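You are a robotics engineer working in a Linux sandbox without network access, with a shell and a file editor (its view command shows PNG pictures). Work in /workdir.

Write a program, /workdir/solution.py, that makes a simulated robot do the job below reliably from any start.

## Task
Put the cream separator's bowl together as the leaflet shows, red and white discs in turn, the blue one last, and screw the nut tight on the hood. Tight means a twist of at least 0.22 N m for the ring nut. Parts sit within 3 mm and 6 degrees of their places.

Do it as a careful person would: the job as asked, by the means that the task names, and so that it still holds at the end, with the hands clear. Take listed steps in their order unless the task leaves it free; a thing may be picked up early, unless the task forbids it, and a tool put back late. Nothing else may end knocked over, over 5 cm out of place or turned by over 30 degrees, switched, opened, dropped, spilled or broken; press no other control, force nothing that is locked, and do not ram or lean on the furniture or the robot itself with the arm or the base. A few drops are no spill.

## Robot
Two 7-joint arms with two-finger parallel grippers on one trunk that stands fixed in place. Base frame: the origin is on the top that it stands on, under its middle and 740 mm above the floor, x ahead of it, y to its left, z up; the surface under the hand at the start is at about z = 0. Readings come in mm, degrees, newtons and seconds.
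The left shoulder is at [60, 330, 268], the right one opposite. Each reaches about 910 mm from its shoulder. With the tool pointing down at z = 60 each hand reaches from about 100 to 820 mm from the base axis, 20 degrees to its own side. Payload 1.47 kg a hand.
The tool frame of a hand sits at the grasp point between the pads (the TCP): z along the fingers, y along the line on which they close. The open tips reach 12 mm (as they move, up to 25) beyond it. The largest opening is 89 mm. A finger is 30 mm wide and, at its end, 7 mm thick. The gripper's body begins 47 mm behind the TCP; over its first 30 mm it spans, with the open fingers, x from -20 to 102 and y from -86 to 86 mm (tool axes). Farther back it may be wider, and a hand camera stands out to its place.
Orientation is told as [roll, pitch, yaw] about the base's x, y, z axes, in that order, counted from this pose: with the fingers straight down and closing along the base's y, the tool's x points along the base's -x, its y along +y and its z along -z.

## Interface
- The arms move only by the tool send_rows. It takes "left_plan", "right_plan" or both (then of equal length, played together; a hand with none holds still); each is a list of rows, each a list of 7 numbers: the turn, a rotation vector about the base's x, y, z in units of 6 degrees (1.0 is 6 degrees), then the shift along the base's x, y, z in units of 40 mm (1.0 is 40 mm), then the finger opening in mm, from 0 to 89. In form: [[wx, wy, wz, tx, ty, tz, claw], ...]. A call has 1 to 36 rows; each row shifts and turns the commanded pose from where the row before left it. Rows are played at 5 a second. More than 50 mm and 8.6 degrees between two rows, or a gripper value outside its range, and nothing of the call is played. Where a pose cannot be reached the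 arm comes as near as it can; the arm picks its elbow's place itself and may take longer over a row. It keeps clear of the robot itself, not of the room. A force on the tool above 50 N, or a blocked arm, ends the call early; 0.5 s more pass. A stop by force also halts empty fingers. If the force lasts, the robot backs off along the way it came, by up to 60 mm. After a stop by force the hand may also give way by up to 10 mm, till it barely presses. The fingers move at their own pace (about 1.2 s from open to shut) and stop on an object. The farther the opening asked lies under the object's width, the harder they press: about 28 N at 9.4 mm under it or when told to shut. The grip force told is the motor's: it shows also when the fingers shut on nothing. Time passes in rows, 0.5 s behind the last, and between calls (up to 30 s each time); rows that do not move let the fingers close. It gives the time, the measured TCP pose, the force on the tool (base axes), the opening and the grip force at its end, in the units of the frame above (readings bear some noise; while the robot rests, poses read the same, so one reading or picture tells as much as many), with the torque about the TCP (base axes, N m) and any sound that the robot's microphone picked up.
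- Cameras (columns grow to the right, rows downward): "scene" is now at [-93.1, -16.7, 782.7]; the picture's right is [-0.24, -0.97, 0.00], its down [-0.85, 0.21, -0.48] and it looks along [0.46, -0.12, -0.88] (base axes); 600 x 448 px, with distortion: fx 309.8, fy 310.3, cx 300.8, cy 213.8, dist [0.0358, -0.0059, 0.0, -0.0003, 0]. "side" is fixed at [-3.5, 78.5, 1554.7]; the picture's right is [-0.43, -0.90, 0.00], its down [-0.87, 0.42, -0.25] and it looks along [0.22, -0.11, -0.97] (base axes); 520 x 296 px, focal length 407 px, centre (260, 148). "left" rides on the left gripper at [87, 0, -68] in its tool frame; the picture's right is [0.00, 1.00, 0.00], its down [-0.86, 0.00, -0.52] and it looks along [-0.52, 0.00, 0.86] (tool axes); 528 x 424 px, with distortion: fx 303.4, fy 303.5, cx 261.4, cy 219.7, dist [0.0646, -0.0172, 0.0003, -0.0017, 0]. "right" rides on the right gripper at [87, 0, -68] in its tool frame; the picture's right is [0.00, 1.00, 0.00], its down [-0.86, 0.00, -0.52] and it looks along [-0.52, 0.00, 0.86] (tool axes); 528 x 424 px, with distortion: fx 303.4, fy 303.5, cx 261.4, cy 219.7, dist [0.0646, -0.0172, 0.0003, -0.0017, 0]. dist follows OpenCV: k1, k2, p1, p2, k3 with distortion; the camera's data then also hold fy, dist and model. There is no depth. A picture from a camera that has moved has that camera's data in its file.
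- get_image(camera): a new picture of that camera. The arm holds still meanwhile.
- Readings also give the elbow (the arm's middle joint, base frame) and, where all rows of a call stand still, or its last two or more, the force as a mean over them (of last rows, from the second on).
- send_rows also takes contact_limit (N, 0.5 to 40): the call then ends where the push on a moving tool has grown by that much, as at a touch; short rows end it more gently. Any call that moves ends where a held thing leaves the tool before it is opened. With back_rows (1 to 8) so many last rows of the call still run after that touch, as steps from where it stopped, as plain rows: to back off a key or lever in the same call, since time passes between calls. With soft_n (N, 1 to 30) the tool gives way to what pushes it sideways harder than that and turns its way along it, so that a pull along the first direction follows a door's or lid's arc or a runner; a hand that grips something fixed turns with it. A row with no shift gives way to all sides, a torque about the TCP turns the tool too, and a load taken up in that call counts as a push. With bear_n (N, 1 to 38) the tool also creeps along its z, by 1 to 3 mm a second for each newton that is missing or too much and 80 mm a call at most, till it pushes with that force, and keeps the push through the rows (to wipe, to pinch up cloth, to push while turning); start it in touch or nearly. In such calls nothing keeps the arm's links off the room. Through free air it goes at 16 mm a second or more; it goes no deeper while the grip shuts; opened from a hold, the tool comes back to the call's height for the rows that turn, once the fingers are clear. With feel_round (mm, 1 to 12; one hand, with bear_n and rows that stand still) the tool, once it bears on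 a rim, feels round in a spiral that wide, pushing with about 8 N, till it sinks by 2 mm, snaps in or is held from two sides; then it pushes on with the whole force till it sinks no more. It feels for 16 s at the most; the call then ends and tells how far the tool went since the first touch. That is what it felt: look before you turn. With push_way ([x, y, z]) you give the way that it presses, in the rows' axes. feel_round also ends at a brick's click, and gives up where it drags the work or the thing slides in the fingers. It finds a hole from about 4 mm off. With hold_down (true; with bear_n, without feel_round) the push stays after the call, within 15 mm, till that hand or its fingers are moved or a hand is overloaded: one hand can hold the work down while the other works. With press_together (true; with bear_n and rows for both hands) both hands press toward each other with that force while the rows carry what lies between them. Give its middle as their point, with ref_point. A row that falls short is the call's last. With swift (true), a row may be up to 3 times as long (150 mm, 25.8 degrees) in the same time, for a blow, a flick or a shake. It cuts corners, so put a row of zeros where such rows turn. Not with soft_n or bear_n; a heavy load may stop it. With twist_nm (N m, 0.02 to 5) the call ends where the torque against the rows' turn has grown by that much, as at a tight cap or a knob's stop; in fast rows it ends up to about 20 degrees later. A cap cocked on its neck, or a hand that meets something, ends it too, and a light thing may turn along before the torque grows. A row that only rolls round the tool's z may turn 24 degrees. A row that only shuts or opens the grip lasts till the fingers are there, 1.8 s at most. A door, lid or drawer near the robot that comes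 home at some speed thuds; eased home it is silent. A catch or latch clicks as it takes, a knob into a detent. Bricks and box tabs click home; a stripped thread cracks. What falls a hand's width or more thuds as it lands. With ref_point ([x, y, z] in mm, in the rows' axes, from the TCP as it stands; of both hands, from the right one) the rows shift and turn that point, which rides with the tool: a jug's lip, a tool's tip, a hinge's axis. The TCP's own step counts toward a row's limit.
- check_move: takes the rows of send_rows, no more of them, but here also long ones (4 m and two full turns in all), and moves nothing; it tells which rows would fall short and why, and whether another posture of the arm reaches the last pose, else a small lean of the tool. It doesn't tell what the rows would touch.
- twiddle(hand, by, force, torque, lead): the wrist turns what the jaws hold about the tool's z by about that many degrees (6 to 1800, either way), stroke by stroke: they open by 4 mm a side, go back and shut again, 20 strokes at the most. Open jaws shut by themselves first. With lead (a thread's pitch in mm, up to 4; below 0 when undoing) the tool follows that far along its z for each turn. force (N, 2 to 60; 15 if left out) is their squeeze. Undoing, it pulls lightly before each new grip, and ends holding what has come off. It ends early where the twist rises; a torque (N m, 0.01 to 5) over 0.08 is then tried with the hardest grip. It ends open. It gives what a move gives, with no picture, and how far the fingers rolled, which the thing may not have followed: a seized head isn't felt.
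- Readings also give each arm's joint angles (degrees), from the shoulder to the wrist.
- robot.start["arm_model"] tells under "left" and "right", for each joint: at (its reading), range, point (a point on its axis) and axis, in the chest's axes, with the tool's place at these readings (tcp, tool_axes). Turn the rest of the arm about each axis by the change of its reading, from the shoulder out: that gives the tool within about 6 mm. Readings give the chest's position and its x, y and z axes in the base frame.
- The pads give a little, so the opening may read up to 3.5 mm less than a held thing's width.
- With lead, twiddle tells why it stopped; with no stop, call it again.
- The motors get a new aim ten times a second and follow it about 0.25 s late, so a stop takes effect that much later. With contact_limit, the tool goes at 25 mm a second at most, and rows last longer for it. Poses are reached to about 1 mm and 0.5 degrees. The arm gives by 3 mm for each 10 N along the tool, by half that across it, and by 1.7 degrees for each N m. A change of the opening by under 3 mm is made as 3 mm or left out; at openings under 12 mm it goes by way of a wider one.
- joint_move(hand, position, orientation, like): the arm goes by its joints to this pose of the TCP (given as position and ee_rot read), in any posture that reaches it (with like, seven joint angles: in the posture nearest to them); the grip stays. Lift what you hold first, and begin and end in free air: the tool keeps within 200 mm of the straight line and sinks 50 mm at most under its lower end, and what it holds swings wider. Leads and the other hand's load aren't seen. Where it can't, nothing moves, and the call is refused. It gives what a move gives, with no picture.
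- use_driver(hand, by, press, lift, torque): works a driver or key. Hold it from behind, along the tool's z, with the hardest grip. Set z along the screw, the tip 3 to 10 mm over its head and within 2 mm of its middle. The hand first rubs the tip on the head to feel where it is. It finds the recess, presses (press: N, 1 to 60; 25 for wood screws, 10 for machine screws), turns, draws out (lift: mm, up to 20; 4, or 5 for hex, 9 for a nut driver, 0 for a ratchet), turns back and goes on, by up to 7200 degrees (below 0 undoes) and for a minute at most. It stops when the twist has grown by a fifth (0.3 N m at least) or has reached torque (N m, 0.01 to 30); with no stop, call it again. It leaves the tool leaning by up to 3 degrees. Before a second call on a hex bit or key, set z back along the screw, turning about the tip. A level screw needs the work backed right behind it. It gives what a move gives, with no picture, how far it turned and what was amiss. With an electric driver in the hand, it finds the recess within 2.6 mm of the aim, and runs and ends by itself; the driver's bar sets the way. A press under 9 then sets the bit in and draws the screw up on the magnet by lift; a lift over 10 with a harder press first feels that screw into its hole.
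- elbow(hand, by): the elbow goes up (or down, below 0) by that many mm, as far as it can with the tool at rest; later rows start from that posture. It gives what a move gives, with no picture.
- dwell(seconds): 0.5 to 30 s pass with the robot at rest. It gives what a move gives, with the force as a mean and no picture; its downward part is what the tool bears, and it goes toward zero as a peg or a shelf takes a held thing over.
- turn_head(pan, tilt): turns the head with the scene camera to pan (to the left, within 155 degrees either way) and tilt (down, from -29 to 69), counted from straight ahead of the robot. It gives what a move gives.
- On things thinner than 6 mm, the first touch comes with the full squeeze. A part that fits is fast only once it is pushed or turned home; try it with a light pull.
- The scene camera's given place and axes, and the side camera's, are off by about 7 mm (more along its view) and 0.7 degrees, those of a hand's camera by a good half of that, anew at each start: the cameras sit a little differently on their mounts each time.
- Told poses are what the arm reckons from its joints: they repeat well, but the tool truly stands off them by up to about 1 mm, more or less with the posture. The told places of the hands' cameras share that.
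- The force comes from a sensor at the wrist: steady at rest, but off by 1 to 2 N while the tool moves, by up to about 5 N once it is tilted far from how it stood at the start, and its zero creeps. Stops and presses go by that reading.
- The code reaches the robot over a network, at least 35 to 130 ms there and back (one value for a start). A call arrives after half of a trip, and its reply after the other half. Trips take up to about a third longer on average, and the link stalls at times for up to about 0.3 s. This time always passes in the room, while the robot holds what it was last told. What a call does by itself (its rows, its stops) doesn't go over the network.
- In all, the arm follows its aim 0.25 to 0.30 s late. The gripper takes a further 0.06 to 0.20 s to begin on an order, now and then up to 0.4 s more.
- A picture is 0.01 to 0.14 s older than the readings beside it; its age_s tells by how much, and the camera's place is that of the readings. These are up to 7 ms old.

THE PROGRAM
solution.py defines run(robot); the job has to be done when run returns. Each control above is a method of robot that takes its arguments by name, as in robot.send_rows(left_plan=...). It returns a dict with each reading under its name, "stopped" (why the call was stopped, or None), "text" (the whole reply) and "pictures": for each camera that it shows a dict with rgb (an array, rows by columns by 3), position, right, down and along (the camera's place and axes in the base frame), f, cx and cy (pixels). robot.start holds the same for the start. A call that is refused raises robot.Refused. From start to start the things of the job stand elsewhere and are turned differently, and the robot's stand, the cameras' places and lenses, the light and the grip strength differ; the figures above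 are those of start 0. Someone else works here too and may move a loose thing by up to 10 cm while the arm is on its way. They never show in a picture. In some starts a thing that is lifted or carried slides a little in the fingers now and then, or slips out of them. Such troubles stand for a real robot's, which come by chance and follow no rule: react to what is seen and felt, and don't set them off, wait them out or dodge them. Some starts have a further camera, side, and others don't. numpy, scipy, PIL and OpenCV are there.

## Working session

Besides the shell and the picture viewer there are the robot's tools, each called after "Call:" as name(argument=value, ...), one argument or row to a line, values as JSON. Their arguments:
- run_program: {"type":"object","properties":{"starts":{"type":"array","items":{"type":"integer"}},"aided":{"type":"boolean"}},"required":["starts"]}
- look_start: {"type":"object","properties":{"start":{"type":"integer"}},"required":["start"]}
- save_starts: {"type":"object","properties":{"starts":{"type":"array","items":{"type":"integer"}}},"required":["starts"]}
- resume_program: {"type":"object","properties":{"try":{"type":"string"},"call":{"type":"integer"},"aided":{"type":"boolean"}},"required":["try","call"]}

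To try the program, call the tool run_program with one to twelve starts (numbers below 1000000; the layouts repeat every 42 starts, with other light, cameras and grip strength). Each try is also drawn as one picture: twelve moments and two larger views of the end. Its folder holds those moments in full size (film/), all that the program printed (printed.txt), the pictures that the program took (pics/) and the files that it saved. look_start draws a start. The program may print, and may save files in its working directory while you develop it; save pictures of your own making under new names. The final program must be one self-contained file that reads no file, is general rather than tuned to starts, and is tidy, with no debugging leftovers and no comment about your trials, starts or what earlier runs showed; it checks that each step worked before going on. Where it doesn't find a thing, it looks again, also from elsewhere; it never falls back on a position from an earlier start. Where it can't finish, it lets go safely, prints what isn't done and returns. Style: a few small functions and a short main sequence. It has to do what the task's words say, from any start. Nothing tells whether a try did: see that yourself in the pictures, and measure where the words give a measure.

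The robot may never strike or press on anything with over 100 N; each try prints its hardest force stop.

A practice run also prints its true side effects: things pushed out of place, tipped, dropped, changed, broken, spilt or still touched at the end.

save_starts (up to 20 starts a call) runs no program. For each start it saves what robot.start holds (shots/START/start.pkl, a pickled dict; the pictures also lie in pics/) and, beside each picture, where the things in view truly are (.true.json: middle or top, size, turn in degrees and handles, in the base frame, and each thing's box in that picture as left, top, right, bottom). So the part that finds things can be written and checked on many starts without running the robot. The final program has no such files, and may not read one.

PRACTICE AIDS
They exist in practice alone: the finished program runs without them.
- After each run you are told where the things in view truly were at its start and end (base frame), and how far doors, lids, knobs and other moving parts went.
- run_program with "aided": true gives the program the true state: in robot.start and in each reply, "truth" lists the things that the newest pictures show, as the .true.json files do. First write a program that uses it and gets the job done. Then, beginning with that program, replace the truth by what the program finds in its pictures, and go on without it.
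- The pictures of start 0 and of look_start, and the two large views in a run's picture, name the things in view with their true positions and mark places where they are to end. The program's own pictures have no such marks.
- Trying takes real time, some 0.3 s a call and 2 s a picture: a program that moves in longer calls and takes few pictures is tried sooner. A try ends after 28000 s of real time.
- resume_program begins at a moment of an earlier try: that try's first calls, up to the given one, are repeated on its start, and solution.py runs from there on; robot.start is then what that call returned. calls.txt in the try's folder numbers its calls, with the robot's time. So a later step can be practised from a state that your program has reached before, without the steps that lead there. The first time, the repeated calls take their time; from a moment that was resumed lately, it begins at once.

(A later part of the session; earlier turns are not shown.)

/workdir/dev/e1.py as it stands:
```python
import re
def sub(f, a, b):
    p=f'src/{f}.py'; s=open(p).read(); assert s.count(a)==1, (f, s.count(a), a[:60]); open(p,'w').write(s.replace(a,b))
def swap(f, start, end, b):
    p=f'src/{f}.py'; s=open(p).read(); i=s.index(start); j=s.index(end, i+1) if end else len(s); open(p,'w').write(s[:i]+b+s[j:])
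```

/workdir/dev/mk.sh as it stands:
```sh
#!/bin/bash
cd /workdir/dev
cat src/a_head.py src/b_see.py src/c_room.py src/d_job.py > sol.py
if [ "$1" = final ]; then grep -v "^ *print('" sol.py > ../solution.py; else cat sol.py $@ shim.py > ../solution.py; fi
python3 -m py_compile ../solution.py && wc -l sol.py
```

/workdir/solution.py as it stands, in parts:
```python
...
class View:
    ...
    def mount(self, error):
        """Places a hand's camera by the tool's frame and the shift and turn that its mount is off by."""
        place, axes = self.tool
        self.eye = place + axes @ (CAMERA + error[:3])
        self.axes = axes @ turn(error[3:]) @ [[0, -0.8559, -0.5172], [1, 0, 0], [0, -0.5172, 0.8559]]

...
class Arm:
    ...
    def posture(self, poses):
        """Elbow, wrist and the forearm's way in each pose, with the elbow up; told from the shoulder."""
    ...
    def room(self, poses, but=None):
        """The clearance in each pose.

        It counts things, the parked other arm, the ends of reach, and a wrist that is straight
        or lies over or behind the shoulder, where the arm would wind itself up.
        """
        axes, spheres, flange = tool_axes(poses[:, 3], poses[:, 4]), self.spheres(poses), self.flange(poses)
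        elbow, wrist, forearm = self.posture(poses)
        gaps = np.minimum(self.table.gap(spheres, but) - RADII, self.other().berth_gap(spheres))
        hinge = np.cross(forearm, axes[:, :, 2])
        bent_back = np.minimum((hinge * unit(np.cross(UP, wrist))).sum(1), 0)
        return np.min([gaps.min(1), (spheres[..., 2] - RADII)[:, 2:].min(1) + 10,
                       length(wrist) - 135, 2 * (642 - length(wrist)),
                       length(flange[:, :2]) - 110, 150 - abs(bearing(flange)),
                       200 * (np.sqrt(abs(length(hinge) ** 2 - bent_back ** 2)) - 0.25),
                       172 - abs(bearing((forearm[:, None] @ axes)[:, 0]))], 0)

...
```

Call:
run_program(
  starts=[4230,4231,4232,4233,4234,4235,4236,4237,4238,4239,4240,4241],
)

```text
start 4230: the program ran to its end; ended at 791 s after 359 calls; force stops 0; side effects: none; picture: runs/045_start4230/film.png
truly, at the start (base frame, mm): sealing ring middle [189.0, -198.0, 4.0], turned -97.0 degrees; disc carrier middle [305.0, -68.0, 42.0], turned -52.0 degrees; ribbed disc middle [147.0, -1.0, 13.0], turned -71.0 degrees; smooth disc middle [505.0, -162.0, 13.0], turned 150.0 degrees; ribbed disc middle [614.0, -332.0, 13.0], turned 87.0 degrees; smooth disc middle [268.0, 136.0, 13.0], turned -102.0 degrees; ribbed disc middle [164.0, 213.0, 13.0], turned -64.0 degrees; smooth disc middle [523.0, -557.0, 13.0], turned -61.0 degrees; cream disc middle [337.0, 277.0, 18.0], turned -89.0 degrees; bowl hood middle [352.0, -330.0, 52.0], turned 34.0 degrees; ring nut middle [431.0, -35.0, 8.0], turned -117.0 degrees; separator leaflet middle [589.0, 34.0, 133.0], turned -48.0 degrees
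truly, at the end (base frame, mm): sealing ring middle [375.0, -191.0, 24.0], turned -55.0 degrees; disc carrier middle [374.0, -191.0, 76.0], turned -77.0 degrees; ribbed disc middle [374.0, -191.0, 71.0], turned -93.0 degrees; ribbed disc middle [375.0, -190.0, 55.0], turned 109.0 degrees; smooth disc middle [374.0, -191.0, 95.0], turned -51.0 degrees; ribbed disc middle [374.0, -191.0, 87.0], turned 6.0 degrees; smooth disc middle [375.0, -191.0, 79.0], turned -12.0 degrees; cream disc middle [375.0, -191.0, 107.0], turned -137.0 degrees; bowl hood middle [375.0, -190.0, 80.0], turned 58.0 degrees; ring nut middle [375.0, -191.0, 140.0], turned -121.0 degrees

start 4231: the program ran to its end; ended at 799 s after 353 calls; force stops 0; side effects: none; picture: runs/045_start4231/film.png
truly, at the start (base frame, mm): sealing ring middle [137.0, -37.0, 4.0], turned 57.0 degrees; disc carrier middle [403.0, 78.0, 42.0], turned 152.0 degrees; ribbed disc middle [528.0, 150.0, 13.0], turned 48.0 degrees; smooth disc middle [390.0, -308.0, 13.0], turned -155.0 degrees; ribbed disc middle [541.0, -429.0, 13.0], turned 47.0 degrees; smooth disc middle [287.0, 110.0, 13.0], turned -52.0 degrees; ribbed disc middle [439.0, 359.0, 13.0], turned 96.0 degrees; smooth disc middle [349.0, -569.0, 13.0], turned 146.0 degrees; cream disc middle [568.0, 283.0, 18.0], turned 129.0 degrees; bowl hood middle [248.0, -251.0, 52.0], turned -126.0 degrees; ring nut middle [469.0, -141.0, 8.0], turned 174.0 degrees; separator leaflet middle [624.0, -150.0, 133.0], turned -90.0 degrees
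truly, at the end (base frame, mm): sealing ring middle [330.0, -150.0, 24.0], turned 108.0 degrees; disc carrier middle [330.0, -151.0, 76.0], turned 126.0 degrees; ribbed disc middle [330.0, -150.0, 87.0], turned 35.0 degrees; smooth disc middle [330.0, -150.0, 79.0], turned -125.0 degrees; ribbed disc middle [330.0, -151.0, 71.0], turned 151.0 degrees; smooth disc middle [330.0, -151.0, 63.0], turned -66.0 degrees; ribbed disc middle [330.0, -151.0, 55.0], turned 31.0 degrees; smooth disc middle [330.0, -151.0, 95.0], turned -141.0 degrees; cream disc middle [330.0, -150.0, 107.0], turned 73.0 degrees; bowl hood middle [329.0, -150.0, 80.0], turned -104.0 degrees; ring nut middle [330.0, -150.0, 140.0], turned -19.0 degrees

start 4232: the program ran to its end; ended at 865 s after 389 calls; force stops 0; side effects: none; picture: runs/045_start4232/film.png
truly, at the start (base frame, mm): sealing ring middle [26.0, -161.0, 4.0], turned -160.0 degrees; disc carrier middle [350.0, -152.0, 42.0], turned 73.0 degrees; ribbed disc middle [251.0, -9.0, 13.0], turned -81.0 degrees; smooth disc middle [358.0, -515.0, 13.0], turned -162.0 degrees; ribbed disc middle [577.0, -507.0, 13.0], turned -138.0 degrees; smooth disc middle [160.0, -153.0, 13.0], turned 94.0 degrees; ribbed disc middle [172.0, 129.0, 13.0], turned 159.0 degrees; smooth disc middle [134.0, -586.0, 13.0], turned -4.0 degrees; cream disc middle [564.0, 112.0, 18.0], turned -61.0 degrees; bowl hood middle [237.0, -460.0, 52.0], turned 107.0 degrees; ring nut middle [484.0, -456.0, 8.0], turned 115.0 degrees; separator leaflet middle [555.0, -187.0, 133.0], turned -89.0 degrees
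truly, at the end (base frame, mm): sealing ring middle [280.0, -250.0, 24.0], turned 105.0 degrees; disc carrier middle [280.0, -250.0, 76.0], turned 57.0 degrees; ribbed disc middle [280.0, -249.0, 55.0], turned -129.0 degrees; smooth disc middle [280.0, -249.0, 79.0], turned -110.0 degrees; ribbed disc middle [281.0, -249.0, 87.0], turned -99.0 degrees; smooth disc middle [280.0, -251.0, 63.0], turned 56.0 degrees; ribbed disc middle [280.0, -249.0, 71.0], turned -152.0 degrees; smooth disc middle [279.0, -250.0, 95.0], turned 91.0 degrees; cream disc middle [280.0, -250.0, 107.0], turned -92.0 degrees; bowl hood middle [280.0, -250.0, 80.0], turned 164.0 degrees; ring nut middle [280.0, -250.0, 140.0], turned 121.0 degrees

start 4233: the program ran to its end; ended at 826 s after 359 calls; force stops 0; side effects: none; picture: runs/045_start4233/film.png
truly, at the start (base frame, mm): sealing ring middle [101.0, -145.0, 4.0], turned -120.0 degrees; disc carrier middle [463.0, -133.0, 42.0], turned 4.0 degrees; ribbed disc middle [319.0, 79.0, 13.0], turned -122.0 degrees; smooth disc middle [353.0, -439.0, 13.0], turned 160.0 degrees; ribbed disc middle [452.0, -274.0, 13.0], turned 60.0 degrees; smooth disc middle [454.0, 50.0, 13.0], turned -78.0 degrees; ribbed disc middle [337.0, 269.0, 13.0], turned 31.0 degrees; smooth disc middle [535.0, -596.0, 13.0], turned 71.0 degrees; cream disc middle [497.0, 156.0, 18.0], turned 3.0 degrees; bowl hood middle [204.0, -342.0, 52.0], turned 102.0 degrees; ring nut middle [165.0, -460.0, 8.0], turned -147.0 degrees; separator leaflet middle [639.0, -148.0, 133.0], turned -89.0 degrees
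truly, at the end (base frame, mm): sealing ring middle [329.0, -200.0, 24.0], turned -68.0 degrees; disc carrier middle [330.0, -200.0, 76.0], turned 3.0 degrees; ribbed disc middle [329.0, -201.0, 71.0], turned -140.0 degrees; smooth disc middle [329.0, -200.0, 63.0], turned -154.0 degrees; ribbed disc middle [330.0, -200.0, 55.0], turned 78.0 degrees; smooth disc middle [329.0, -201.0, 79.0], turned -105.0 degrees; ribbed disc middle [330.0, -200.0, 87.0], turned -21.0 degrees; smooth disc middle [329.0, -200.0, 95.0], turned 126.0 degrees; cream disc middle [330.0, -200.0, 107.0], turned -48.0 degrees; bowl hood middle [330.0, -201.0, 80.0], turned 131.0 degrees; ring nut middle [330.0, -200.0, 140.0], turned -172.0 degrees

start 4234: the program ran to its end; ended at 941 s after 450 calls; force stops 0; side effects: none; picture: runs/045_start4234/film.png
truly, at the start (base frame, mm): sealing ring middle [300.0, -5.0, 4.0], turned -115.0 degrees; disc carrier middle [177.0, -130.0, 42.0], turned 164.0 degrees; ribbed disc middle [376.0, 299.0, 13.0], turned 24.0 degrees; smooth disc middle [282.0, -309.0, 13.0], turned 5.0 degrees; ribbed disc middle [196.0, -504.0, 13.0], turned 95.0 degrees; smooth disc middle [532.0, 157.0, 13.0], turned 94.0 degrees; ribbed disc middle [109.0, 6.0, 13.0], turned -106.0 degrees; smooth disc middle [503.0, -543.0, 13.0], turned 32.0 degrees; cream disc middle [376.0, 136.0, 18.0], turned -153.0 degrees; bowl hood middle [445.0, -305.0, 52.0], turned 116.0 degrees; ring nut middle [386.0, -456.0, 8.0], turned -98.0 degrees; separator leaflet middle [624.0, -159.0, 133.0], turned -89.0 degrees
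truly, at the end (base frame, mm): sealing ring middle [330.0, -151.0, 24.0], turned -82.0 degrees; disc carrier middle [330.0, -151.0, 76.0], turned 142.0 degrees; ribbed disc middle [329.0, -151.0, 71.0], turned -28.0 degrees; smooth disc middle [329.0, -151.0, 63.0], turned -2.0 degrees; ribbed disc middle [330.0, -151.0, 87.0], turned 178.0 degrees; smooth disc middle [330.0, -151.0, 79.0], turned -20.0 degrees; ribbed disc middle [329.0, -151.0, 55.0], turned -79.0 degrees; smooth disc middle [330.0, -150.0, 95.0], turned 91.0 degrees; cream disc middle [330.0, -151.0, 107.0], turned 179.0 degrees; bowl hood middle [330.0, -150.0, 80.0], turned 141.0 degrees; ring nut middle [330.0, -150.0, 140.0], turned -92.0 degrees
The ring nut slipped out of the right hand.

start 4235: the program ran to its end; ended at 792 s after 351 calls; force stops 0; side effects: none; picture: runs/045_start4235/film.png
truly, at the start (base frame, mm): sealing ring middle [277.0, 194.0, 4.0], turned -121.0 degrees; disc carrier middle [435.0, -108.0, 42.0], turned 66.0 degrees; ribbed disc middle [282.0, 369.0, 13.0], turned -137.0 degrees; smooth disc middle [317.0, -360.0, 13.0], turned 91.0 degrees; ribbed disc middle [453.0, -259.0, 13.0], turned -112.0 degrees; smooth disc middle [442.0, 271.0, 13.0], turned -157.0 degrees; ribbed disc middle [431.0, 412.0, 13.0], turned 44.0 degrees; smooth disc middle [531.0, -386.0, 13.0], turned 5.0 degrees; cream disc middle [451.0, 118.0, 18.0], turned -82.0 degrees; bowl hood middle [186.0, 22.0, 52.0], turned 6.0 degrees; ring nut middle [584.0, -281.0, 8.0], turned -70.0 degrees; separator leaflet middle [656.0, 20.0, 133.0], turned -91.0 degrees
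truly, at the end (base frame, mm): sealing ring middle [330.0, 1.0, 24.0], turned -95.0 degrees; disc carrier middle [330.0, 0.0, 76.0], turned 87.0 degrees; ribbed disc middle [330.0, 0.0, 55.0], turned 165.0 degrees; smooth disc middle [330.0, 0.0, 95.0], turned 148.0 degrees; ribbed disc middle [330.0, 0.0, 87.0], turned -67.0 degrees; smooth disc middle [330.0, 0.0, 63.0], turned 164.0 degrees; ribbed disc middle [330.0, 0.0, 71.0], turned -19.0 degrees; smooth disc middle [330.0, 0.0, 79.0], turned 63.0 degrees; cream disc middle [330.0, 0.0, 107.0], turned -105.0 degrees; bowl hood middle [330.0, 1.0, 80.0], turned 24.0 degrees; ring nut middle [330.0, 0.0, 140.0], turned -38.0 degrees

start 4236: the program ran to its end; ended at 1424 s after 679 calls; force stops 0; side effects: none; picture: runs/045_start4236/film.png
truly, at the start (base frame, mm): sealing ring middle [230.0, 195.0, 4.0], turned 116.0 degrees; disc carrier middle [560.0, 423.0, 42.0], turned -28.0 degrees; ribbed disc middle [267.0, 354.0, 13.0], turned -163.0 degrees; smooth disc middle [112.0, -49.0, 13.0], turned 109.0 degrees; ribbed disc middle [329.0, -24.0, 13.0], turned 20.0 degrees; smooth disc middle [429.0, 412.0, 13.0], turned -164.0 degrees; ribbed disc middle [301.0, 496.0, 13.0], turned 168.0 degrees; smooth disc middle [370.0, -298.0, 13.0], turned 143.0 degrees; cream disc middle [458.0, 589.0, 18.0], turned -175.0 degrees; bowl hood middle [427.0, 225.0, 52.0], turned -88.0 degrees; ring nut middle [397.0, -168.0, 8.0], turned 137.0 degrees; separator leaflet middle [608.0, 107.0, 133.0], turned -94.0 degrees
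truly, at the end (base frame, mm): sealing ring middle [329.0, 100.0, 24.0], turned 102.0 degrees; disc carrier middle [330.0, 100.0, 76.0], turned -129.0 degrees; ribbed disc middle [330.0, 100.0, 71.0], turned 150.0 degrees; smooth disc middle [330.0, 100.0, 63.0], turned -154.0 degrees; ribbed disc middle [330.0, 100.0, 55.0], turned 27.0 degrees; ribbed disc middle [330.0, 99.0, 87.0], turned 97.0 degrees; smooth disc middle [331.0, 100.0, 79.0], turned -165.0 degrees; cream disc middle [330.0, 99.0, 107.0], turned 92.0 degrees; bowl hood middle [330.0, 99.0, 80.0], turned -115.0 degrees; ring nut middle [330.0, 100.0, 140.0], turned 92.0 degrees
The white disc slipped out of the left hand.
The white disc slipped out of the left hand.
The blue disc slipped out of the left hand.

start 4237: the program ran to its end; ended at 789 s after 355 calls; force stops 0; side effects: none; picture: runs/045_start4237/film.png
truly, at the start (base frame, mm): sealing ring middle [179.0, 261.0, 4.0], turned 15.0 degrees; disc carrier middle [240.0, 123.0, 42.0], turned -48.0 degrees; ribbed disc middle [314.0, 291.0, 13.0], turned 66.0 degrees; smooth disc middle [277.0, -256.0, 13.0], turned 99.0 degrees; ribbed disc middle [439.0, -197.0, 13.0], turned 11.0 degrees; smooth disc middle [492.0, 264.0, 13.0], turned -82.0 degrees; ribbed disc middle [265.0, 422.0, 13.0], turned -154.0 degrees; smooth disc middle [371.0, -465.0, 13.0], turned 159.0 degrees; cream disc middle [626.0, 291.0, 18.0], turned -148.0 degrees; bowl hood middle [405.0, 126.0, 52.0], turned -18.0 degrees; ring nut middle [505.0, -454.0, 8.0], turned 152.0 degrees; separator leaflet middle [648.0, -38.0, 133.0], turned -92.0 degrees
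truly, at the end (base frame, mm): sealing ring middle [330.0, -1.0, 24.0], turned -26.0 degrees; disc carrier middle [330.0, 0.0, 76.0], turned -74.0 degrees; ribbed disc middle [330.0, -1.0, 55.0], turned 22.0 degrees; smooth disc middle [330.0, 0.0, 79.0], turned 131.0 degrees; ribbed disc middle [330.0, 0.0, 87.0], turned 43.0 degrees; smooth disc middle [330.0, 0.0, 63.0], turned -134.0 degrees; ribbed disc middle [330.0, 0.0, 71.0], turned 131.0 degrees; smooth disc middle [330.0, 0.0, 95.0], turned -127.0 degrees; cream disc middle [330.0, 1.0, 107.0], turned 175.0 degrees; bowl hood middle [329.0, 0.0, 80.0], turned -38.0 degrees; ring nut middle [330.0, 0.0, 140.0], turned 141.0 degrees
The disc carrier slipped out of the left hand.

start 4238: the program ran to its end; ended at 732 s after 320 calls; force stops 0; side effects: none; picture: runs/045_start4238/film.png
truly, at the start (base frame, mm): sealing ring middle [409.0, -294.0, 4.0], turned -111.0 degrees; disc carrier middle [120.0, -121.0, 42.0], turned -72.0 degrees; ribbed disc middle [217.0, -17.0, 13.0], turned -3.0 degrees; smooth disc middle [201.0, -704.0, 13.0], turned -96.0 degrees; ribbed disc middle [413.0, -426.0, 13.0], turned -70.0 degrees; smooth disc middle [235.0, -117.0, 13.0], turned -174.0 degrees; ribbed disc middle [173.0, 172.0, 13.0], turned -28.0 degrees; smooth disc middle [327.0, -687.0, 13.0], turned 62.0 degrees; cream disc middle [370.0, -68.0, 18.0], turned -13.0 degrees; bowl hood middle [279.0, -422.0, 52.0], turned -14.0 degrees; ring nut middle [178.0, -314.0, 8.0], turned 175.0 degrees; separator leaflet middle [587.0, -176.0, 133.0], turned -91.0 degrees
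truly, at the end (base frame, mm): sealing ring middle [280.0, -250.0, 24.0], turned -88.0 degrees; disc carrier middle [280.0, -250.0, 76.0], turned -124.0 degrees; ribbed disc middle [280.0, -250.0, 71.0], turned -48.0 degrees; smooth disc middle [280.0, -250.0, 79.0], turned -7.0 degrees; ribbed disc middle [280.0, -250.0, 55.0], turned -35.0 degrees; smooth disc middle [280.0, -250.0, 95.0], turned 156.0 degrees; ribbed disc middle [280.0, -250.0, 87.0], turned 18.0 degrees; smooth disc middle [280.0, -250.0, 63.0], turned 133.0 degrees; cream disc middle [280.0, -250.0, 107.0], turned -34.0 degrees; bowl hood middle [280.0, -249.0, 80.0], turned 28.0 degrees; ring nut middle [280.0, -250.0, 140.0], turned 110.0 degrees

start 4239: the program ran to its end; ended at 907 s after 419 calls; force stops 0; side effects: none; picture: runs/045_start4239/film.png
truly, at the start (base frame, mm): sealing ring middle [527.0, 149.0, 4.0], turned 9.0 degrees; disc carrier middle [201.0, -190.0, 42.0], turned 113.0 degrees; ribbed disc middle [392.0, 90.0, 13.0], turned 81.0 degrees; smooth disc middle [192.0, -381.0, 13.0], turned -160.0 degrees; ribbed disc middle [417.0, -403.0, 13.0], turned 47.0 degrees; smooth disc middle [455.0, -203.0, 13.0], turned -95.0 degrees; ribbed disc middle [381.0, 207.0, 13.0], turned 164.0 degrees; smooth disc middle [517.0, -649.0, 13.0], turned 125.0 degrees; cream disc middle [233.0, 153.0, 18.0], turned 106.0 degrees; bowl hood middle [369.0, -45.0, 52.0], turned 34.0 degrees; ring nut middle [289.0, -319.0, 8.0], turned 136.0 degrees; separator leaflet middle [624.0, -165.0, 133.0], turned -90.0 degrees
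truly, at the end (base frame, mm): sealing ring middle [330.0, -199.0, 24.0], turned 83.0 degrees; disc carrier middle [330.0, -200.0, 76.0], turned 97.0 degrees; ribbed disc middle [330.0, -200.0, 55.0], turned 65.0 degrees; smooth disc middle [330.0, -200.0, 63.0], turned -116.0 degrees; ribbed disc middle [330.0, -200.0, 71.0], turned 84.0 degrees; smooth disc middle [330.0, -200.0, 79.0], turned -117.0 degrees; ribbed disc middle [331.0, -200.0, 87.0], turned 115.0 degrees; smooth disc middle [331.0, -200.0, 95.0], turned -174.0 degrees; cream disc middle [331.0, -200.0, 107.0], turned 62.0 degrees; bowl hood middle [331.0, -200.0, 80.0], turned 16.0 degrees; ring nut middle [330.0, -200.0, 140.0], turned 140.0 degrees
The sealing ring slipped out of the left hand.
The red disc slipped out of the left hand.

start 4240: the program ran to its end; ended at 834 s after 376 calls; force stops 0; side effects: none; picture: runs/045_start4240/film.png
truly, at the start (base frame, mm): sealing ring middle [308.0, 3.0, 4.0], turned -64.0 degrees; disc carrier middle [438.0, -151.0, 42.0], turned 81.0 degrees; ribbed disc middle [303.0, 172.0, 13.0], turned 149.0 degrees; smooth disc middle [338.0, -341.0, 13.0], turned 154.0 degrees; ribbed disc middle [456.0, -391.0, 13.0], turned -118.0 degrees; smooth disc middle [580.0, 360.0, 13.0], turned -29.0 degrees; ribbed disc middle [374.0, 377.0, 13.0], turned 28.0 degrees; smooth disc middle [285.0, -540.0, 13.0], turned -109.0 degrees; cream disc middle [498.0, 247.0, 18.0], turned 5.0 degrees; bowl hood middle [187.0, -330.0, 52.0], turned 30.0 degrees; ring nut middle [221.0, -114.0, 8.0], turned -76.0 degrees; separator leaflet middle [645.0, -123.0, 133.0], turned -87.0 degrees
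truly, at the end (base frame, mm): sealing ring middle [331.0, -100.0, 24.0], turned -54.0 degrees; disc carrier middle [330.0, -100.0, 76.0], turned 95.0 degrees; ribbed disc middle [330.0, -100.0, 71.0], turned 124.0 degrees; smooth disc middle [329.0, -100.0, 63.0], turned -165.0 degrees; ribbed disc middle [330.0, -100.0, 55.0], turned -67.0 degrees; smooth disc middle [330.0, -100.0, 79.0], turned -91.0 degrees; ribbed disc middle [329.0, -100.0, 87.0], turned -39.0 degrees; smooth disc middle [330.0, -100.0, 95.0], turned -25.0 degrees; cream disc middle [329.0, -100.0, 107.0], turned -42.0 degrees; bowl hood middle [330.0, -100.0, 80.0], turned 71.0 degrees; ring nut middle [330.0, -100.0, 140.0], turned 70.0 degrees

start 4241: the program ran to its end; ended at 860 s after 381 calls; force stops 0; side effects: none; picture: runs/045_start4241/film.png
truly, at the start (base frame, mm): sealing ring middle [400.0, -37.0, 4.0], turned -125.0 degrees; disc carrier middle [405.0, 115.0, 42.0], turned -174.0 degrees; ribbed disc middle [293.0, 114.0, 13.0], turned 75.0 degrees; smooth disc middle [187.0, -155.0, 13.0], turned -37.0 degrees; ribbed disc middle [413.0, -296.0, 13.0], turned -161.0 degrees; smooth disc middle [155.0, 140.0, 13.0], turned -126.0 degrees; ribbed disc middle [241.0, 351.0, 13.0], turned 126.0 degrees; smooth disc middle [405.0, -191.0, 13.0], turned 180.0 degrees; cream disc middle [466.0, 434.0, 18.0], turned -127.0 degrees; bowl hood middle [134.0, -25.0, 52.0], turned -155.0 degrees; ring nut middle [370.0, -398.0, 8.0], turned -73.0 degrees; separator leaflet middle [582.0, -69.0, 133.0], turned -90.0 degrees
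truly, at the end (base frame, mm): sealing ring middle [280.0, -50.0, 24.0], turned 63.0 degrees; disc carrier middle [280.0, -50.0, 76.0], turned 156.0 degrees; ribbed disc middle [280.0, -50.0, 55.0], turned 55.0 degrees; smooth disc middle [280.0, -49.0, 79.0], turned 20.0 degrees; ribbed disc middle [280.0, -50.0, 87.0], turned -115.0 degrees; smooth disc middle [280.0, -50.0, 63.0], turned -132.0 degrees; ribbed disc middle [280.0, -49.0, 71.0], turned 59.0 degrees; smooth disc middle [280.0, -51.0, 95.0], turned -161.0 degrees; cream disc middle [280.0, -50.0, 107.0], turned 158.0 degrees; bowl hood middle [279.0, -50.0, 80.0], turned -167.0 degrees; ring nut middle [280.0, -50.0, 140.0], turned -97.0 degrees
```

```bash
cd /workdir && python3 -c "
from PIL import Image
ims=[Image.open(f'runs/045_start{n}/film.png').convert('RGB').crop((50,600,590,1000)) for n in (4230,4236)]
m=Image.new('RGB',(1080,400))
for i,im in enumerate(ims): m.paste(im,(i*540,0))
m.resize((1512,560),Image.LANCZOS).save('dev/m.png')"; for r in runs/045_*; do echo -n "$(grep -c twiddle $r/calls.txt) "; done
```

```text
4 4 4 4 4 4 4 4 4 4 4 4 
```

View /workdir/dev/m.png

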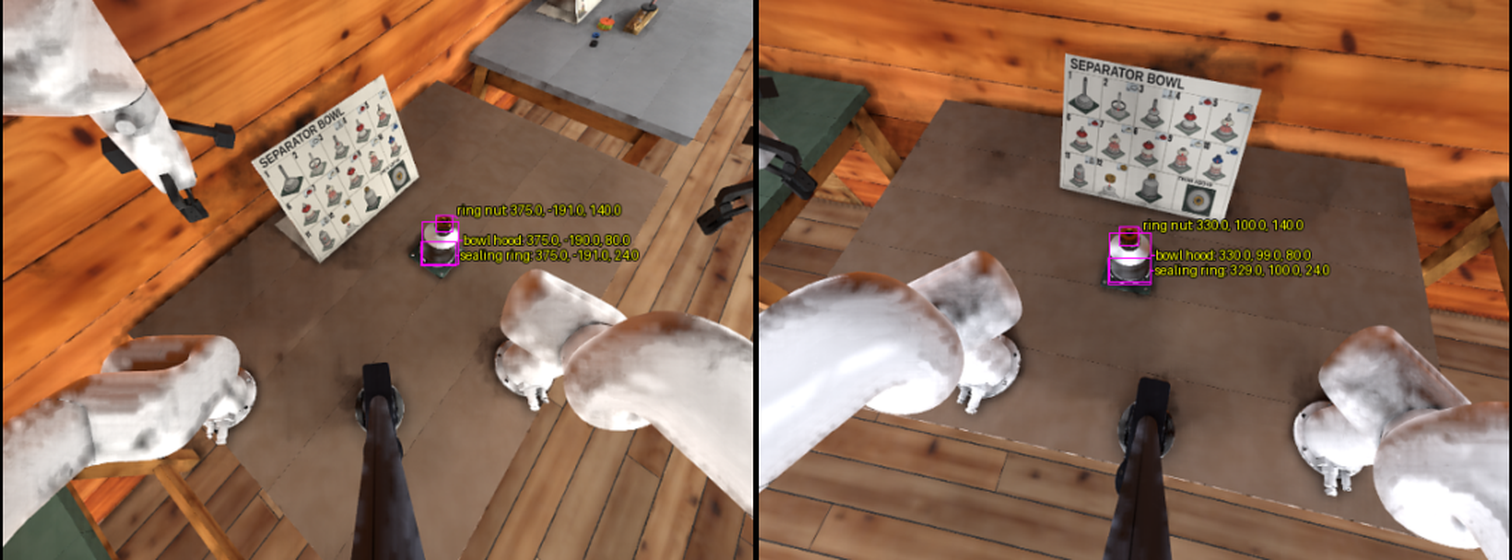

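```bash
cd /workdir/dev && cat > e12.py <<'E'
from e1 import *
sub('b_see','''        place, axes = self.tool
        ray = (points - self.eye) @ axes
''','''        ray = (points - self.eye) @ self.tool[1]
''')
sub('c_room','''        elbow, wrist, forearm = self.posture(poses)
        gaps''','''        _, wrist, forearm = self.posture(poses)
        gaps''')
E
python3 e12.py && ./mk.sh final && diff final_045.py ../solution.py; cp ../solution.py final_046.py; md5sum ../solution.py
```

```text
1109 sol.py
194,195c194
<         place, axes = self.tool
<         ray = (points - self.eye) @ axes
---
>         ray = (points - self.eye) @ self.tool[1]
567c566
<         elbow, wrist, forearm = self.posture(poses)
---
>         _, wrist, forearm = self.posture(poses)
7934e4bef2ba8d0e73529464d015f44d  ../solution.py
```

Call:
run_program(
  starts=[4212,4213,4216,4218,4219,4220,4221,4222,4225,4226,4227,4229],
)

```text
start 4212: the program ran to its end; ended at 761 s after 336 calls; force stops 0; side effects: none; picture: runs/046_start4212/film.png
truly, at the start (base frame, mm): sealing ring middle [194.0, -184.0, 4.0], turned -18.0 degrees; disc carrier middle [317.0, -48.0, 42.0], turned 85.0 degrees; ribbed disc middle [128.0, -62.0, 13.0], turned 127.0 degrees; smooth disc middle [549.0, -464.0, 13.0], turned 54.0 degrees; ribbed disc middle [697.0, -276.0, 13.0], turned 24.0 degrees; smooth disc middle [124.0, 187.0, 13.0], turned 133.0 degrees; ribbed disc middle [277.0, 68.0, 13.0], turned 53.0 degrees; smooth disc middle [828.0, -452.0, 13.0], turned 66.0 degrees; cream disc middle [309.0, 187.0, 18.0], turned 30.0 degrees; bowl hood middle [467.0, -299.0, 52.0], turned -40.0 degrees; ring nut middle [342.0, -326.0, 8.0], turned 146.0 degrees; separator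 leaflet middle [557.0, 33.0, 133.0], turned -50.0 degrees
truly, at the end (base frame, mm): sealing ring middle [375.0, -191.0, 24.0], turned 23.0 degrees; disc carrier middle [374.0, -191.0, 76.0], turned 61.0 degrees; ribbed disc middle [374.0, -191.0, 71.0], turned 135.0 degrees; smooth disc middle [375.0, -191.0, 63.0], turned 95.0 degrees; ribbed disc middle [375.0, -191.0, 87.0], turned 43.0 degrees; smooth disc middle [375.0, -191.0, 79.0], turned -150.0 degrees; ribbed disc middle [375.0, -191.0, 55.0], turned 47.0 degrees; smooth disc middle [374.0, -191.0, 95.0], turned 48.0 degrees; cream disc middle [375.0, -191.0, 107.0], turned -44.0 degrees; bowl hood middle [375.0, -191.0, 80.0], turned -21.0 degrees; ring nut middle [375.0, -191.0, 140.0], turned 70.0 degrees; separator leaflet middle [557.0, 33.0, 133.0], turned -50.0 degrees

start 4213: the program ran to its end; ended at 821 s after 367 calls; force stops 0; side effects: none; picture: runs/046_start4213/film.png
truly, at the start (base frame, mm): sealing ring middle [221.0, 186.0, 4.0], turned 95.0 degrees; disc carrier middle [460.0, 111.0, 42.0], turned -1.0 degrees; ribbed disc middle [335.0, 290.0, 13.0], turned 116.0 degrees; smooth disc middle [154.0, -232.0, 13.0], turned -158.0 degrees; ribbed disc middle [318.0, -227.0, 13.0], turned 75.0 degrees; smooth disc middle [407.0, 409.0, 13.0], turned -41.0 degrees; ribbed disc middle [460.0, 555.0, 13.0], turned -177.0 degrees; smooth disc middle [167.0, -107.0, 13.0], turned -147.0 degrees; cream disc middle [200.0, 576.0, 18.0], turned 24.0 degrees; bowl hood middle [442.0, -390.0, 52.0], turned 1.0 degrees; ring nut middle [333.0, -63.0, 8.0], turned 10.0 degrees
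truly, at the end (base frame, mm): sealing ring middle [330.0, 100.0, 24.0], turned 78.0 degrees; disc carrier middle [330.0, 99.0, 76.0], turned -13.0 degrees; ribbed disc middle [330.0, 100.0, 55.0], turned 83.0 degrees; smooth disc middle [330.0, 100.0, 79.0], turned -146.0 degrees; ribbed disc middle [330.0, 100.0, 71.0], turned 111.0 degrees; smooth disc middle [330.0, 100.0, 63.0], turned -85.0 degrees; ribbed disc middle [331.0, 100.0, 87.0], turned 113.0 degrees; smooth disc middle [330.0, 100.0, 95.0], turned -151.0 degrees; cream disc middle [330.0, 99.0, 107.0], turned -77.0 degrees; bowl hood middle [330.0, 99.0, 80.0], turned 69.0 degrees; ring nut middle [330.0, 100.0, 140.0], turned -66.0 degrees

start 4216: the program ran to its end; ended at 890 s after 392 calls; force stops 0; side effects: none; picture: runs/046_start4216/film.png
truly, at the start (base frame, mm): sealing ring middle [157.0, -8.0, 4.0], turned -77.0 degrees; disc carrier middle [410.0, 7.0, 42.0], turned 118.0 degrees; ribbed disc middle [117.0, 150.0, 13.0], turned 71.0 degrees; smooth disc middle [396.0, -262.0, 13.0], turned 107.0 degrees; ribbed disc middle [547.0, -496.0, 13.0], turned -78.0 degrees; smooth disc middle [359.0, 351.0, 13.0], turned 11.0 degrees; ribbed disc middle [364.0, 175.0, 13.0], turned 59.0 degrees; smooth disc middle [524.0, -307.0, 13.0], turned -63.0 degrees; cream disc middle [475.0, 266.0, 18.0], turned 10.0 degrees; bowl hood middle [219.0, -432.0, 52.0], turned -158.0 degrees; ring nut middle [247.0, -164.0, 8.0], turned -156.0 degrees; separator leaflet middle [626.0, -18.0, 133.0], turned -90.0 degrees
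truly, at the end (base frame, mm): sealing ring middle [330.0, -100.0, 24.0], turned -75.0 degrees; disc carrier middle [330.0, -100.0, 76.0], turned 116.0 degrees; ribbed disc middle [330.0, -100.0, 55.0], turned 87.0 degrees; smooth disc middle [330.0, -100.0, 79.0], turned 140.0 degrees; ribbed disc middle [330.0, -100.0, 87.0], turned -28.0 degrees; smooth disc middle [330.0, -100.0, 63.0], turned -53.0 degrees; ribbed disc middle [329.0, -100.0, 71.0], turned 28.0 degrees; smooth disc middle [330.0, -100.0, 95.0], turned -26.0 degrees; cream disc middle [330.0, -101.0, 107.0], turned -58.0 degrees; bowl hood middle [330.0, -100.0, 80.0], turned -84.0 degrees; ring nut middle [330.0, -100.0, 140.0], turned 155.0 degrees

start 4218: the program ran to its end; ended at 834 s after 371 calls; force stops 0; side effects: none; picture: runs/046_start4218/film.png
truly, at the start (base frame, mm): sealing ring middle [130.0, 116.0, 4.0], turned -34.0 degrees; disc carrier middle [570.0, 502.0, 42.0], turned 107.0 degrees; ribbed disc middle [269.0, 352.0, 13.0], turned -114.0 degrees; smooth disc middle [194.0, -138.0, 13.0], turned -40.0 degrees; ribbed disc middle [412.0, -188.0, 13.0], turned 9.0 degrees; smooth disc middle [431.0, 24.0, 13.0], turned 146.0 degrees; ribbed disc middle [273.0, 493.0, 13.0], turned 108.0 degrees; smooth disc middle [194.0, -278.0, 13.0], turned 29.0 degrees; cream disc middle [418.0, 391.0, 18.0], turned -120.0 degrees; bowl hood middle [357.0, 230.0, 52.0], turned -85.0 degrees; ring nut middle [320.0, -98.0, 8.0], turned -28.0 degrees
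truly, at the end (base frame, mm): sealing ring middle [330.0, 100.0, 24.0], turned -76.0 degrees; disc carrier middle [330.0, 99.0, 76.0], turned 48.0 degrees; ribbed disc middle [330.0, 99.0, 55.0], turned -160.0 degrees; smooth disc middle [330.0, 99.0, 63.0], turned -58.0 degrees; ribbed disc middle [330.0, 99.0, 87.0], turned 45.0 degrees; smooth disc middle [331.0, 100.0, 95.0], turned 144.0 degrees; ribbed disc middle [330.0, 99.0, 71.0], turned 31.0 degrees; smooth disc middle [331.0, 100.0, 79.0], turned 45.0 degrees; cream disc middle [330.0, 99.0, 107.0], turned -170.0 degrees; bowl hood middle [330.0, 99.0, 80.0], turned -106.0 degrees; ring nut middle [330.0, 100.0, 140.0], turned -105.0 degrees

start 4219: the program ran to its end; ended at 808 s after 368 calls; force stops 0; side effects: none; picture: runs/046_start4219/film.png
truly, at the start (base frame, mm): sealing ring middle [161.0, -87.0, 4.0], turned -115.0 degrees; disc carrier middle [400.0, -30.0, 42.0], turned 148.0 degrees; ribbed disc middle [285.0, 13.0, 13.0], turned -9.0 degrees; smooth disc middle [209.0, -299.0, 13.0], turned -164.0 degrees; ribbed disc middle [256.0, -446.0, 13.0], turned 2.0 degrees; smooth disc middle [511.0, 115.0, 13.0], turned 174.0 degrees; ribbed disc middle [264.0, 161.0, 13.0], turned -82.0 degrees; smooth disc middle [260.0, -609.0, 13.0], turned 95.0 degrees; cream disc middle [454.0, 297.0, 18.0], turned 60.0 degrees; bowl hood middle [358.0, -283.0, 52.0], turned 96.0 degrees; ring nut middle [421.0, -135.0, 8.0], turned 125.0 degrees; separator leaflet middle [589.0, -248.0, 133.0], turned -93.0 degrees
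truly, at the end (base frame, mm): sealing ring middle [279.0, -150.0, 24.0], turned -71.0 degrees; disc carrier middle [280.0, -150.0, 76.0], turned 97.0 degrees; ribbed disc middle [280.0, -150.0, 55.0], turned -22.0 degrees; smooth disc middle [280.0, -150.0, 79.0], turned -87.0 degrees; ribbed disc middle [280.0, -150.0, 87.0], turned 72.0 degrees; smooth disc middle [280.0, -150.0, 63.0], turned 140.0 degrees; ribbed disc middle [280.0, -151.0, 71.0], turned -107.0 degrees; smooth disc middle [280.0, -150.0, 95.0], turned -172.0 degrees; cream disc middle [279.0, -150.0, 107.0], turned 3.0 degrees; bowl hood middle [280.0, -150.0, 80.0], turned 126.0 degrees; ring nut middle [280.0, -150.0, 140.0], turned 47.0 degrees
The disc carrier slipped out of the right hand.

start 4220: the program ran to its end; ended at 810 s after 359 calls; force stops 0; side effects: none; picture: runs/046_start4220/film.png
truly, at the start (base frame, mm): sealing ring middle [139.0, -177.0, 4.0], turned -139.0 degrees; disc carrier middle [427.0, -41.0, 42.0], turned 3.0 degrees; ribbed disc middle [219.0, 102.0, 13.0], turned 61.0 degrees; smooth disc middle [452.0, -239.0, 13.0], turned 145.0 degrees; ribbed disc middle [210.0, -386.0, 13.0], turned -80.0 degrees; smooth disc middle [575.0, 205.0, 13.0], turned -92.0 degrees; ribbed disc middle [359.0, 137.0, 13.0], turned -162.0 degrees; smooth disc middle [338.0, -321.0, 13.0], turned -62.0 degrees; cream disc middle [470.0, 67.0, 18.0], turned 2.0 degrees; bowl hood middle [449.0, -510.0, 52.0], turned 140.0 degrees; ring nut middle [450.0, -381.0, 8.0], turned -33.0 degrees; separator leaflet middle [625.0, -189.0, 133.0], turned -89.0 degrees
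truly, at the end (base frame, mm): sealing ring middle [330.0, -200.0, 24.0], turned -91.0 degrees; disc carrier middle [330.0, -200.0, 76.0], turned -11.0 degrees; ribbed disc middle [330.0, -200.0, 87.0], turned 53.0 degrees; smooth disc middle [330.0, -200.0, 79.0], turned 138.0 degrees; ribbed disc middle [329.0, -200.0, 71.0], turned -34.0 degrees; smooth disc middle [330.0, -199.0, 95.0], turned -141.0 degrees; ribbed disc middle [330.0, -200.0, 55.0], turned 170.0 degrees; smooth disc middle [330.0, -200.0, 63.0], turned -10.0 degrees; cream disc middle [330.0, -200.0, 107.0], turned 23.0 degrees; bowl hood middle [330.0, -200.0, 80.0], turned -169.0 degrees; ring nut middle [330.0, -200.0, 140.0], turned -47.0 degrees
The blue disc slipped out of the left hand.

start 4221: the program ran to its end; ended at 779 s after 344 calls; force stops 0; side effects: none; picture: runs/046_start4221/film.png
truly, at the start (base frame, mm): sealing ring middle [224.0, 212.0, 4.0], turned 71.0 degrees; disc carrier middle [520.0, 475.0, 42.0], turned -10.0 degrees; ribbed disc middle [296.0, 366.0, 13.0], turned 102.0 degrees; smooth disc middle [300.0, -212.0, 13.0], turned 150.0 degrees; ribbed disc middle [189.0, -79.0, 13.0], turned -17.0 degrees; smooth disc middle [416.0, 381.0, 13.0], turned -107.0 degrees; ribbed disc middle [278.0, 522.0, 13.0], turned -121.0 degrees; smooth disc middle [405.0, -234.0, 13.0], turned -5.0 degrees; cream disc middle [376.0, 241.0, 18.0], turned 107.0 degrees; bowl hood middle [468.0, 57.0, 52.0], turned -173.0 degrees; ring nut middle [330.0, -9.0, 8.0], turned 166.0 degrees; separator leaflet middle [652.0, 139.0, 133.0], turned -87.0 degrees
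truly, at the end (base frame, mm): sealing ring middle [330.0, 100.0, 24.0], turned -74.0 degrees; disc carrier middle [330.0, 100.0, 76.0], turned -75.0 degrees; ribbed disc middle [329.0, 101.0, 55.0], turned 34.0 degrees; smooth disc middle [330.0, 100.0, 79.0], turned -178.0 degrees; ribbed disc middle [330.0, 100.0, 87.0], turned -22.0 degrees; smooth disc middle [330.0, 100.0, 63.0], turned -153.0 degrees; ribbed disc middle [330.0, 101.0, 71.0], turned 157.0 degrees; smooth disc middle [330.0, 101.0, 95.0], turned 38.0 degrees; cream disc middle [330.0, 100.0, 107.0], turned 78.0 degrees; bowl hood middle [330.0, 100.0, 80.0], turned -176.0 degrees; ring nut middle [330.0, 100.0, 140.0], turned 130.0 degrees

start 4222: the program ran to its end; ended at 1161 s after 526 calls; force stops 0; side effects: none; picture: runs/046_start4222/film.png
truly, at the start (base frame, mm): sealing ring middle [251.0, -57.0, 4.0], turned 29.0 degrees; disc carrier middle [459.0, -225.0, 42.0], turned 150.0 degrees; ribbed disc middle [271.0, 120.0, 13.0], turned 125.0 degrees; smooth disc middle [190.0, -491.0, 13.0], turned -19.0 degrees; ribbed disc middle [472.0, -503.0, 13.0], turned -64.0 degrees; smooth disc middle [342.0, 228.0, 13.0], turned 88.0 degrees; ribbed disc middle [598.0, 238.0, 13.0], turned 13.0 degrees; smooth disc middle [387.0, -647.0, 13.0], turned -41.0 degrees; cream disc middle [531.0, 74.0, 18.0], turned -4.0 degrees; bowl hood middle [389.0, -346.0, 52.0], turned 67.0 degrees; ring nut middle [251.0, -396.0, 8.0], turned 155.0 degrees; separator leaflet middle [624.0, -200.0, 133.0], turned -90.0 degrees
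truly, at the end (base frame, mm): sealing ring middle [330.0, -200.0, 24.0], turned 154.0 degrees; disc carrier middle [330.0, -200.0, 76.0], turned 161.0 degrees; ribbed disc middle [330.0, -200.0, 87.0], turned 107.0 degrees; smooth disc middle [330.0, -200.0, 63.0], turned 61.0 degrees; ribbed disc middle [330.0, -200.0, 55.0], turned -13.0 degrees; smooth disc middle [330.0, -200.0, 79.0], turned 44.0 degrees; ribbed disc middle [330.0, -200.0, 71.0], turned -41.0 degrees; smooth disc middle [330.0, -200.0, 95.0], turned -139.0 degrees; cream disc middle [329.0, -200.0, 107.0], turned 11.0 degrees; bowl hood middle [330.0, -200.0, 80.0], turned 96.0 degrees; ring nut middle [330.0, -200.0, 140.0], turned 152.0 degrees
The sealing ring slipped out of the left hand.
The white disc slipped out of the right hand.
The ring nut slipped out of the right hand.
The ring nut slipped out of the right hand.

start 4225: the program ran to its end; ended at 800 s after 348 calls; force stops 0; side effects: none; picture: runs/046_start4225/film.png
truly, at the start (base frame, mm): sealing ring middle [291.0, 227.0, 4.0], turned 110.0 degrees; disc carrier middle [266.0, 351.0, 42.0], turned 91.0 degrees; ribbed disc middle [222.0, 486.0, 13.0], turned 28.0 degrees; smooth disc middle [424.0, -7.0, 13.0], turned 1.0 degrees; ribbed disc middle [442.0, -277.0, 13.0], turned -115.0 degrees; smooth disc middle [601.0, 284.0, 13.0], turned 6.0 degrees; ribbed disc middle [299.0, 629.0, 13.0], turned 168.0 degrees; smooth disc middle [261.0, -383.0, 13.0], turned -106.0 degrees; cream disc middle [543.0, 546.0, 18.0], turned 154.0 degrees; bowl hood middle [305.0, -170.0, 52.0], turned 10.0 degrees; ring nut middle [368.0, -82.0, 8.0], turned -174.0 degrees; separator leaflet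 middle [641.0, -7.0, 133.0], turned -83.0 degrees
truly, at the end (base frame, mm): sealing ring middle [330.0, 100.0, 24.0], turned 64.0 degrees; disc carrier middle [330.0, 100.0, 76.0], turned 43.0 degrees; ribbed disc middle [330.0, 100.0, 55.0], turned -57.0 degrees; smooth disc middle [330.0, 100.0, 95.0], turned -3.0 degrees; ribbed disc middle [331.0, 100.0, 71.0], turned -73.0 degrees; smooth disc middle [330.0, 100.0, 63.0], turned -113.0 degrees; ribbed disc middle [330.0, 99.0, 87.0], turned 77.0 degrees; smooth disc middle [331.0, 99.0, 79.0], turned -32.0 degrees; cream disc middle [331.0, 100.0, 107.0], turned 89.0 degrees; bowl hood middle [331.0, 99.0, 80.0], turned 34.0 degrees; ring nut middle [330.0, 100.0, 140.0], turned 55.0 degrees

start 4226: the program ran to its end; ended at 816 s after 369 calls; force stops 0; side effects: none; picture: runs/046_start4226/film.png
truly, at the start (base frame, mm): sealing ring middle [296.0, -95.0, 4.0], turned 129.0 degrees; disc carrier middle [374.0, 49.0, 42.0], turned -79.0 degrees; ribbed disc middle [504.0, 139.0, 13.0], turned 15.0 degrees; smooth disc middle [242.0, -402.0, 13.0], turned 132.0 degrees; ribbed disc middle [394.0, -502.0, 13.0], turned -91.0 degrees; smooth disc middle [452.0, -145.0, 13.0], turned 86.0 degrees; ribbed disc middle [385.0, 225.0, 13.0], turned -145.0 degrees; smooth disc middle [346.0, -628.0, 13.0], turned -59.0 degrees; cream disc middle [244.0, 146.0, 18.0], turned -65.0 degrees; bowl hood middle [180.0, -624.0, 52.0], turned 2.0 degrees; ring nut middle [484.0, -250.0, 8.0], turned -86.0 degrees; separator leaflet middle [654.0, -211.0, 133.0], turned -92.0 degrees
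truly, at the end (base frame, mm): sealing ring middle [330.0, -200.0, 24.0], turned 13.0 degrees; disc carrier middle [330.0, -200.0, 76.0], turned -100.0 degrees; ribbed disc middle [329.0, -201.0, 71.0], turned -24.0 degrees; smooth disc middle [330.0, -200.0, 63.0], turned 178.0 degrees; ribbed disc middle [330.0, -200.0, 87.0], turned -38.0 degrees; smooth disc middle [329.0, -200.0, 79.0], turned 87.0 degrees; ribbed disc middle [329.0, -200.0, 55.0], turned 169.0 degrees; smooth disc middle [330.0, -200.0, 95.0], turned 13.0 degrees; cream disc middle [330.0, -200.0, 107.0], turned -83.0 degrees; bowl hood middle [330.0, -200.0, 80.0], turned 96.0 degrees; ring nut middle [330.0, -200.0, 140.0], turned 170.0 degrees
The sealing ring slipped out of the left hand.

start 4227: the program ran to its end; ended at 876 s after 377 calls; force stops 0; side effects: none; picture: runs/046_start4227/film.png
truly, at the start (base frame, mm): sealing ring middle [271.0, -47.0, 4.0], turned 43.0 degrees; disc carrier middle [458.0, -171.0, 42.0], turned -30.0 degrees; ribbed disc middle [289.0, 115.0, 13.0], turned -6.0 degrees; smooth disc middle [424.0, -517.0, 13.0], turned -88.0 degrees; ribbed disc middle [111.0, -186.0, 13.0], turned -123.0 degrees; smooth disc middle [403.0, 29.0, 13.0], turned -135.0 degrees; ribbed disc middle [348.0, 282.0, 13.0], turned -164.0 degrees; smooth disc middle [281.0, -453.0, 13.0], turned 9.0 degrees; cream disc middle [528.0, 202.0, 18.0], turned 89.0 degrees; bowl hood middle [419.0, -300.0, 52.0], turned -28.0 degrees; ring nut middle [311.0, -292.0, 8.0], turned 42.0 degrees; separator leaflet middle [659.0, -180.0, 133.0], turned -91.0 degrees
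truly, at the end (base frame, mm): sealing ring middle [330.0, -150.0, 24.0], turned 52.0 degrees; disc carrier middle [330.0, -150.0, 76.0], turned -43.0 degrees; ribbed disc middle [330.0, -150.0, 55.0], turned 5.0 degrees; smooth disc middle [330.0, -150.0, 79.0], turned 16.0 degrees; ribbed disc middle [330.0, -150.0, 87.0], turned -167.0 degrees; smooth disc middle [330.0, -150.0, 63.0], turned -124.0 degrees; ribbed disc middle [330.0, -150.0, 71.0], turned 177.0 degrees; smooth disc middle [329.0, -150.0, 95.0], turned -119.0 degrees; cream disc middle [330.0, -151.0, 107.0], turned 44.0 degrees; bowl hood middle [331.0, -150.0, 80.0], turned 0.0 degrees; ring nut middle [330.0, -150.0, 140.0], turned -42.0 degrees
The white disc slipped out of the right hand.
The white disc slipped out of the right hand.

start 4229: the program ran to its end; ended at 758 s after 337 calls; force stops 0; side effects: none; picture: runs/046_start4229/film.png
truly, at the start (base frame, mm): sealing ring middle [165.0, 63.0, 4.0], turned -152.0 degrees; disc carrier middle [466.0, 97.0, 42.0], turned 171.0 degrees; ribbed disc middle [297.0, 149.0, 13.0], turned -138.0 degrees; smooth disc middle [258.0, -263.0, 13.0], turned -172.0 degrees; ribbed disc middle [468.0, -365.0, 13.0], turned -105.0 degrees; smooth disc middle [409.0, 303.0, 13.0], turned -129.0 degrees; ribbed disc middle [282.0, 458.0, 13.0], turned 157.0 degrees; smooth disc middle [198.0, -452.0, 13.0], turned -16.0 degrees; cream disc middle [454.0, 414.0, 18.0], turned 15.0 degrees; bowl hood middle [444.0, -139.0, 52.0], turned 164.0 degrees; ring nut middle [342.0, -275.0, 8.0], turned 54.0 degrees; separator leaflet middle [638.0, 54.0, 133.0], turned -94.0 degrees
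truly, at the end (base frame, mm): sealing ring middle [330.0, 0.0, 24.0], turned 165.0 degrees; disc carrier middle [330.0, 0.0, 76.0], turned 149.0 degrees; ribbed disc middle [329.0, 0.0, 55.0], turned -154.0 degrees; smooth disc middle [330.0, -1.0, 95.0], turned -140.0 degrees; ribbed disc middle [330.0, 0.0, 87.0], turned -50.0 degrees; smooth disc middle [330.0, 0.0, 63.0], turned -176.0 degrees; ribbed disc middle [330.0, 0.0, 71.0], turned 76.0 degrees; smooth disc middle [330.0, -1.0, 79.0], turned 77.0 degrees; cream disc middle [330.0, 0.0, 107.0], turned -48.0 degrees; bowl hood middle [330.0, 0.0, 80.0], turned -174.0 degrees; ring nut middle [330.0, 0.0, 140.0], turned -20.0 degrees
```

```bash
cd /workdir && python3 -c "
from PIL import Image, ImageDraw
import glob
m=Image.new('RGB',(1440,801))
for i,f in enumerate(sorted(glob.glob('runs/046_*/film.png'))):
    im=Image.open(f).convert('RGB').crop((50,600,590,1000)).resize((360,267),Image.LANCZOS); ImageDraw.Draw(im).text((6,4),f[14:18],fill='cyan'); m.paste(im,(i%4*360,i//4*267))
m.save('dev/m.png')"; md5sum solution.py runs/046_start4229/solution.py; for r in runs/046_*; do echo -n "$(grep -c twiddle $r/calls.txt)/$(grep -c slipped $r/printed.txt)/$(grep -c 'Not done' $r/printed.txt) "; done
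```

```text
7934e4bef2ba8d0e73529464d015f44d  solution.py
7934e4bef2ba8d0e73529464d015f44d  runs/046_start4229/solution.py
4/0/0 4/0/0 4/0/0 4/0/0 4/1/0 4/1/0 4/0/0 5/4/0 4/0/0 4/1/0 5/2/0 4/0/0 
```

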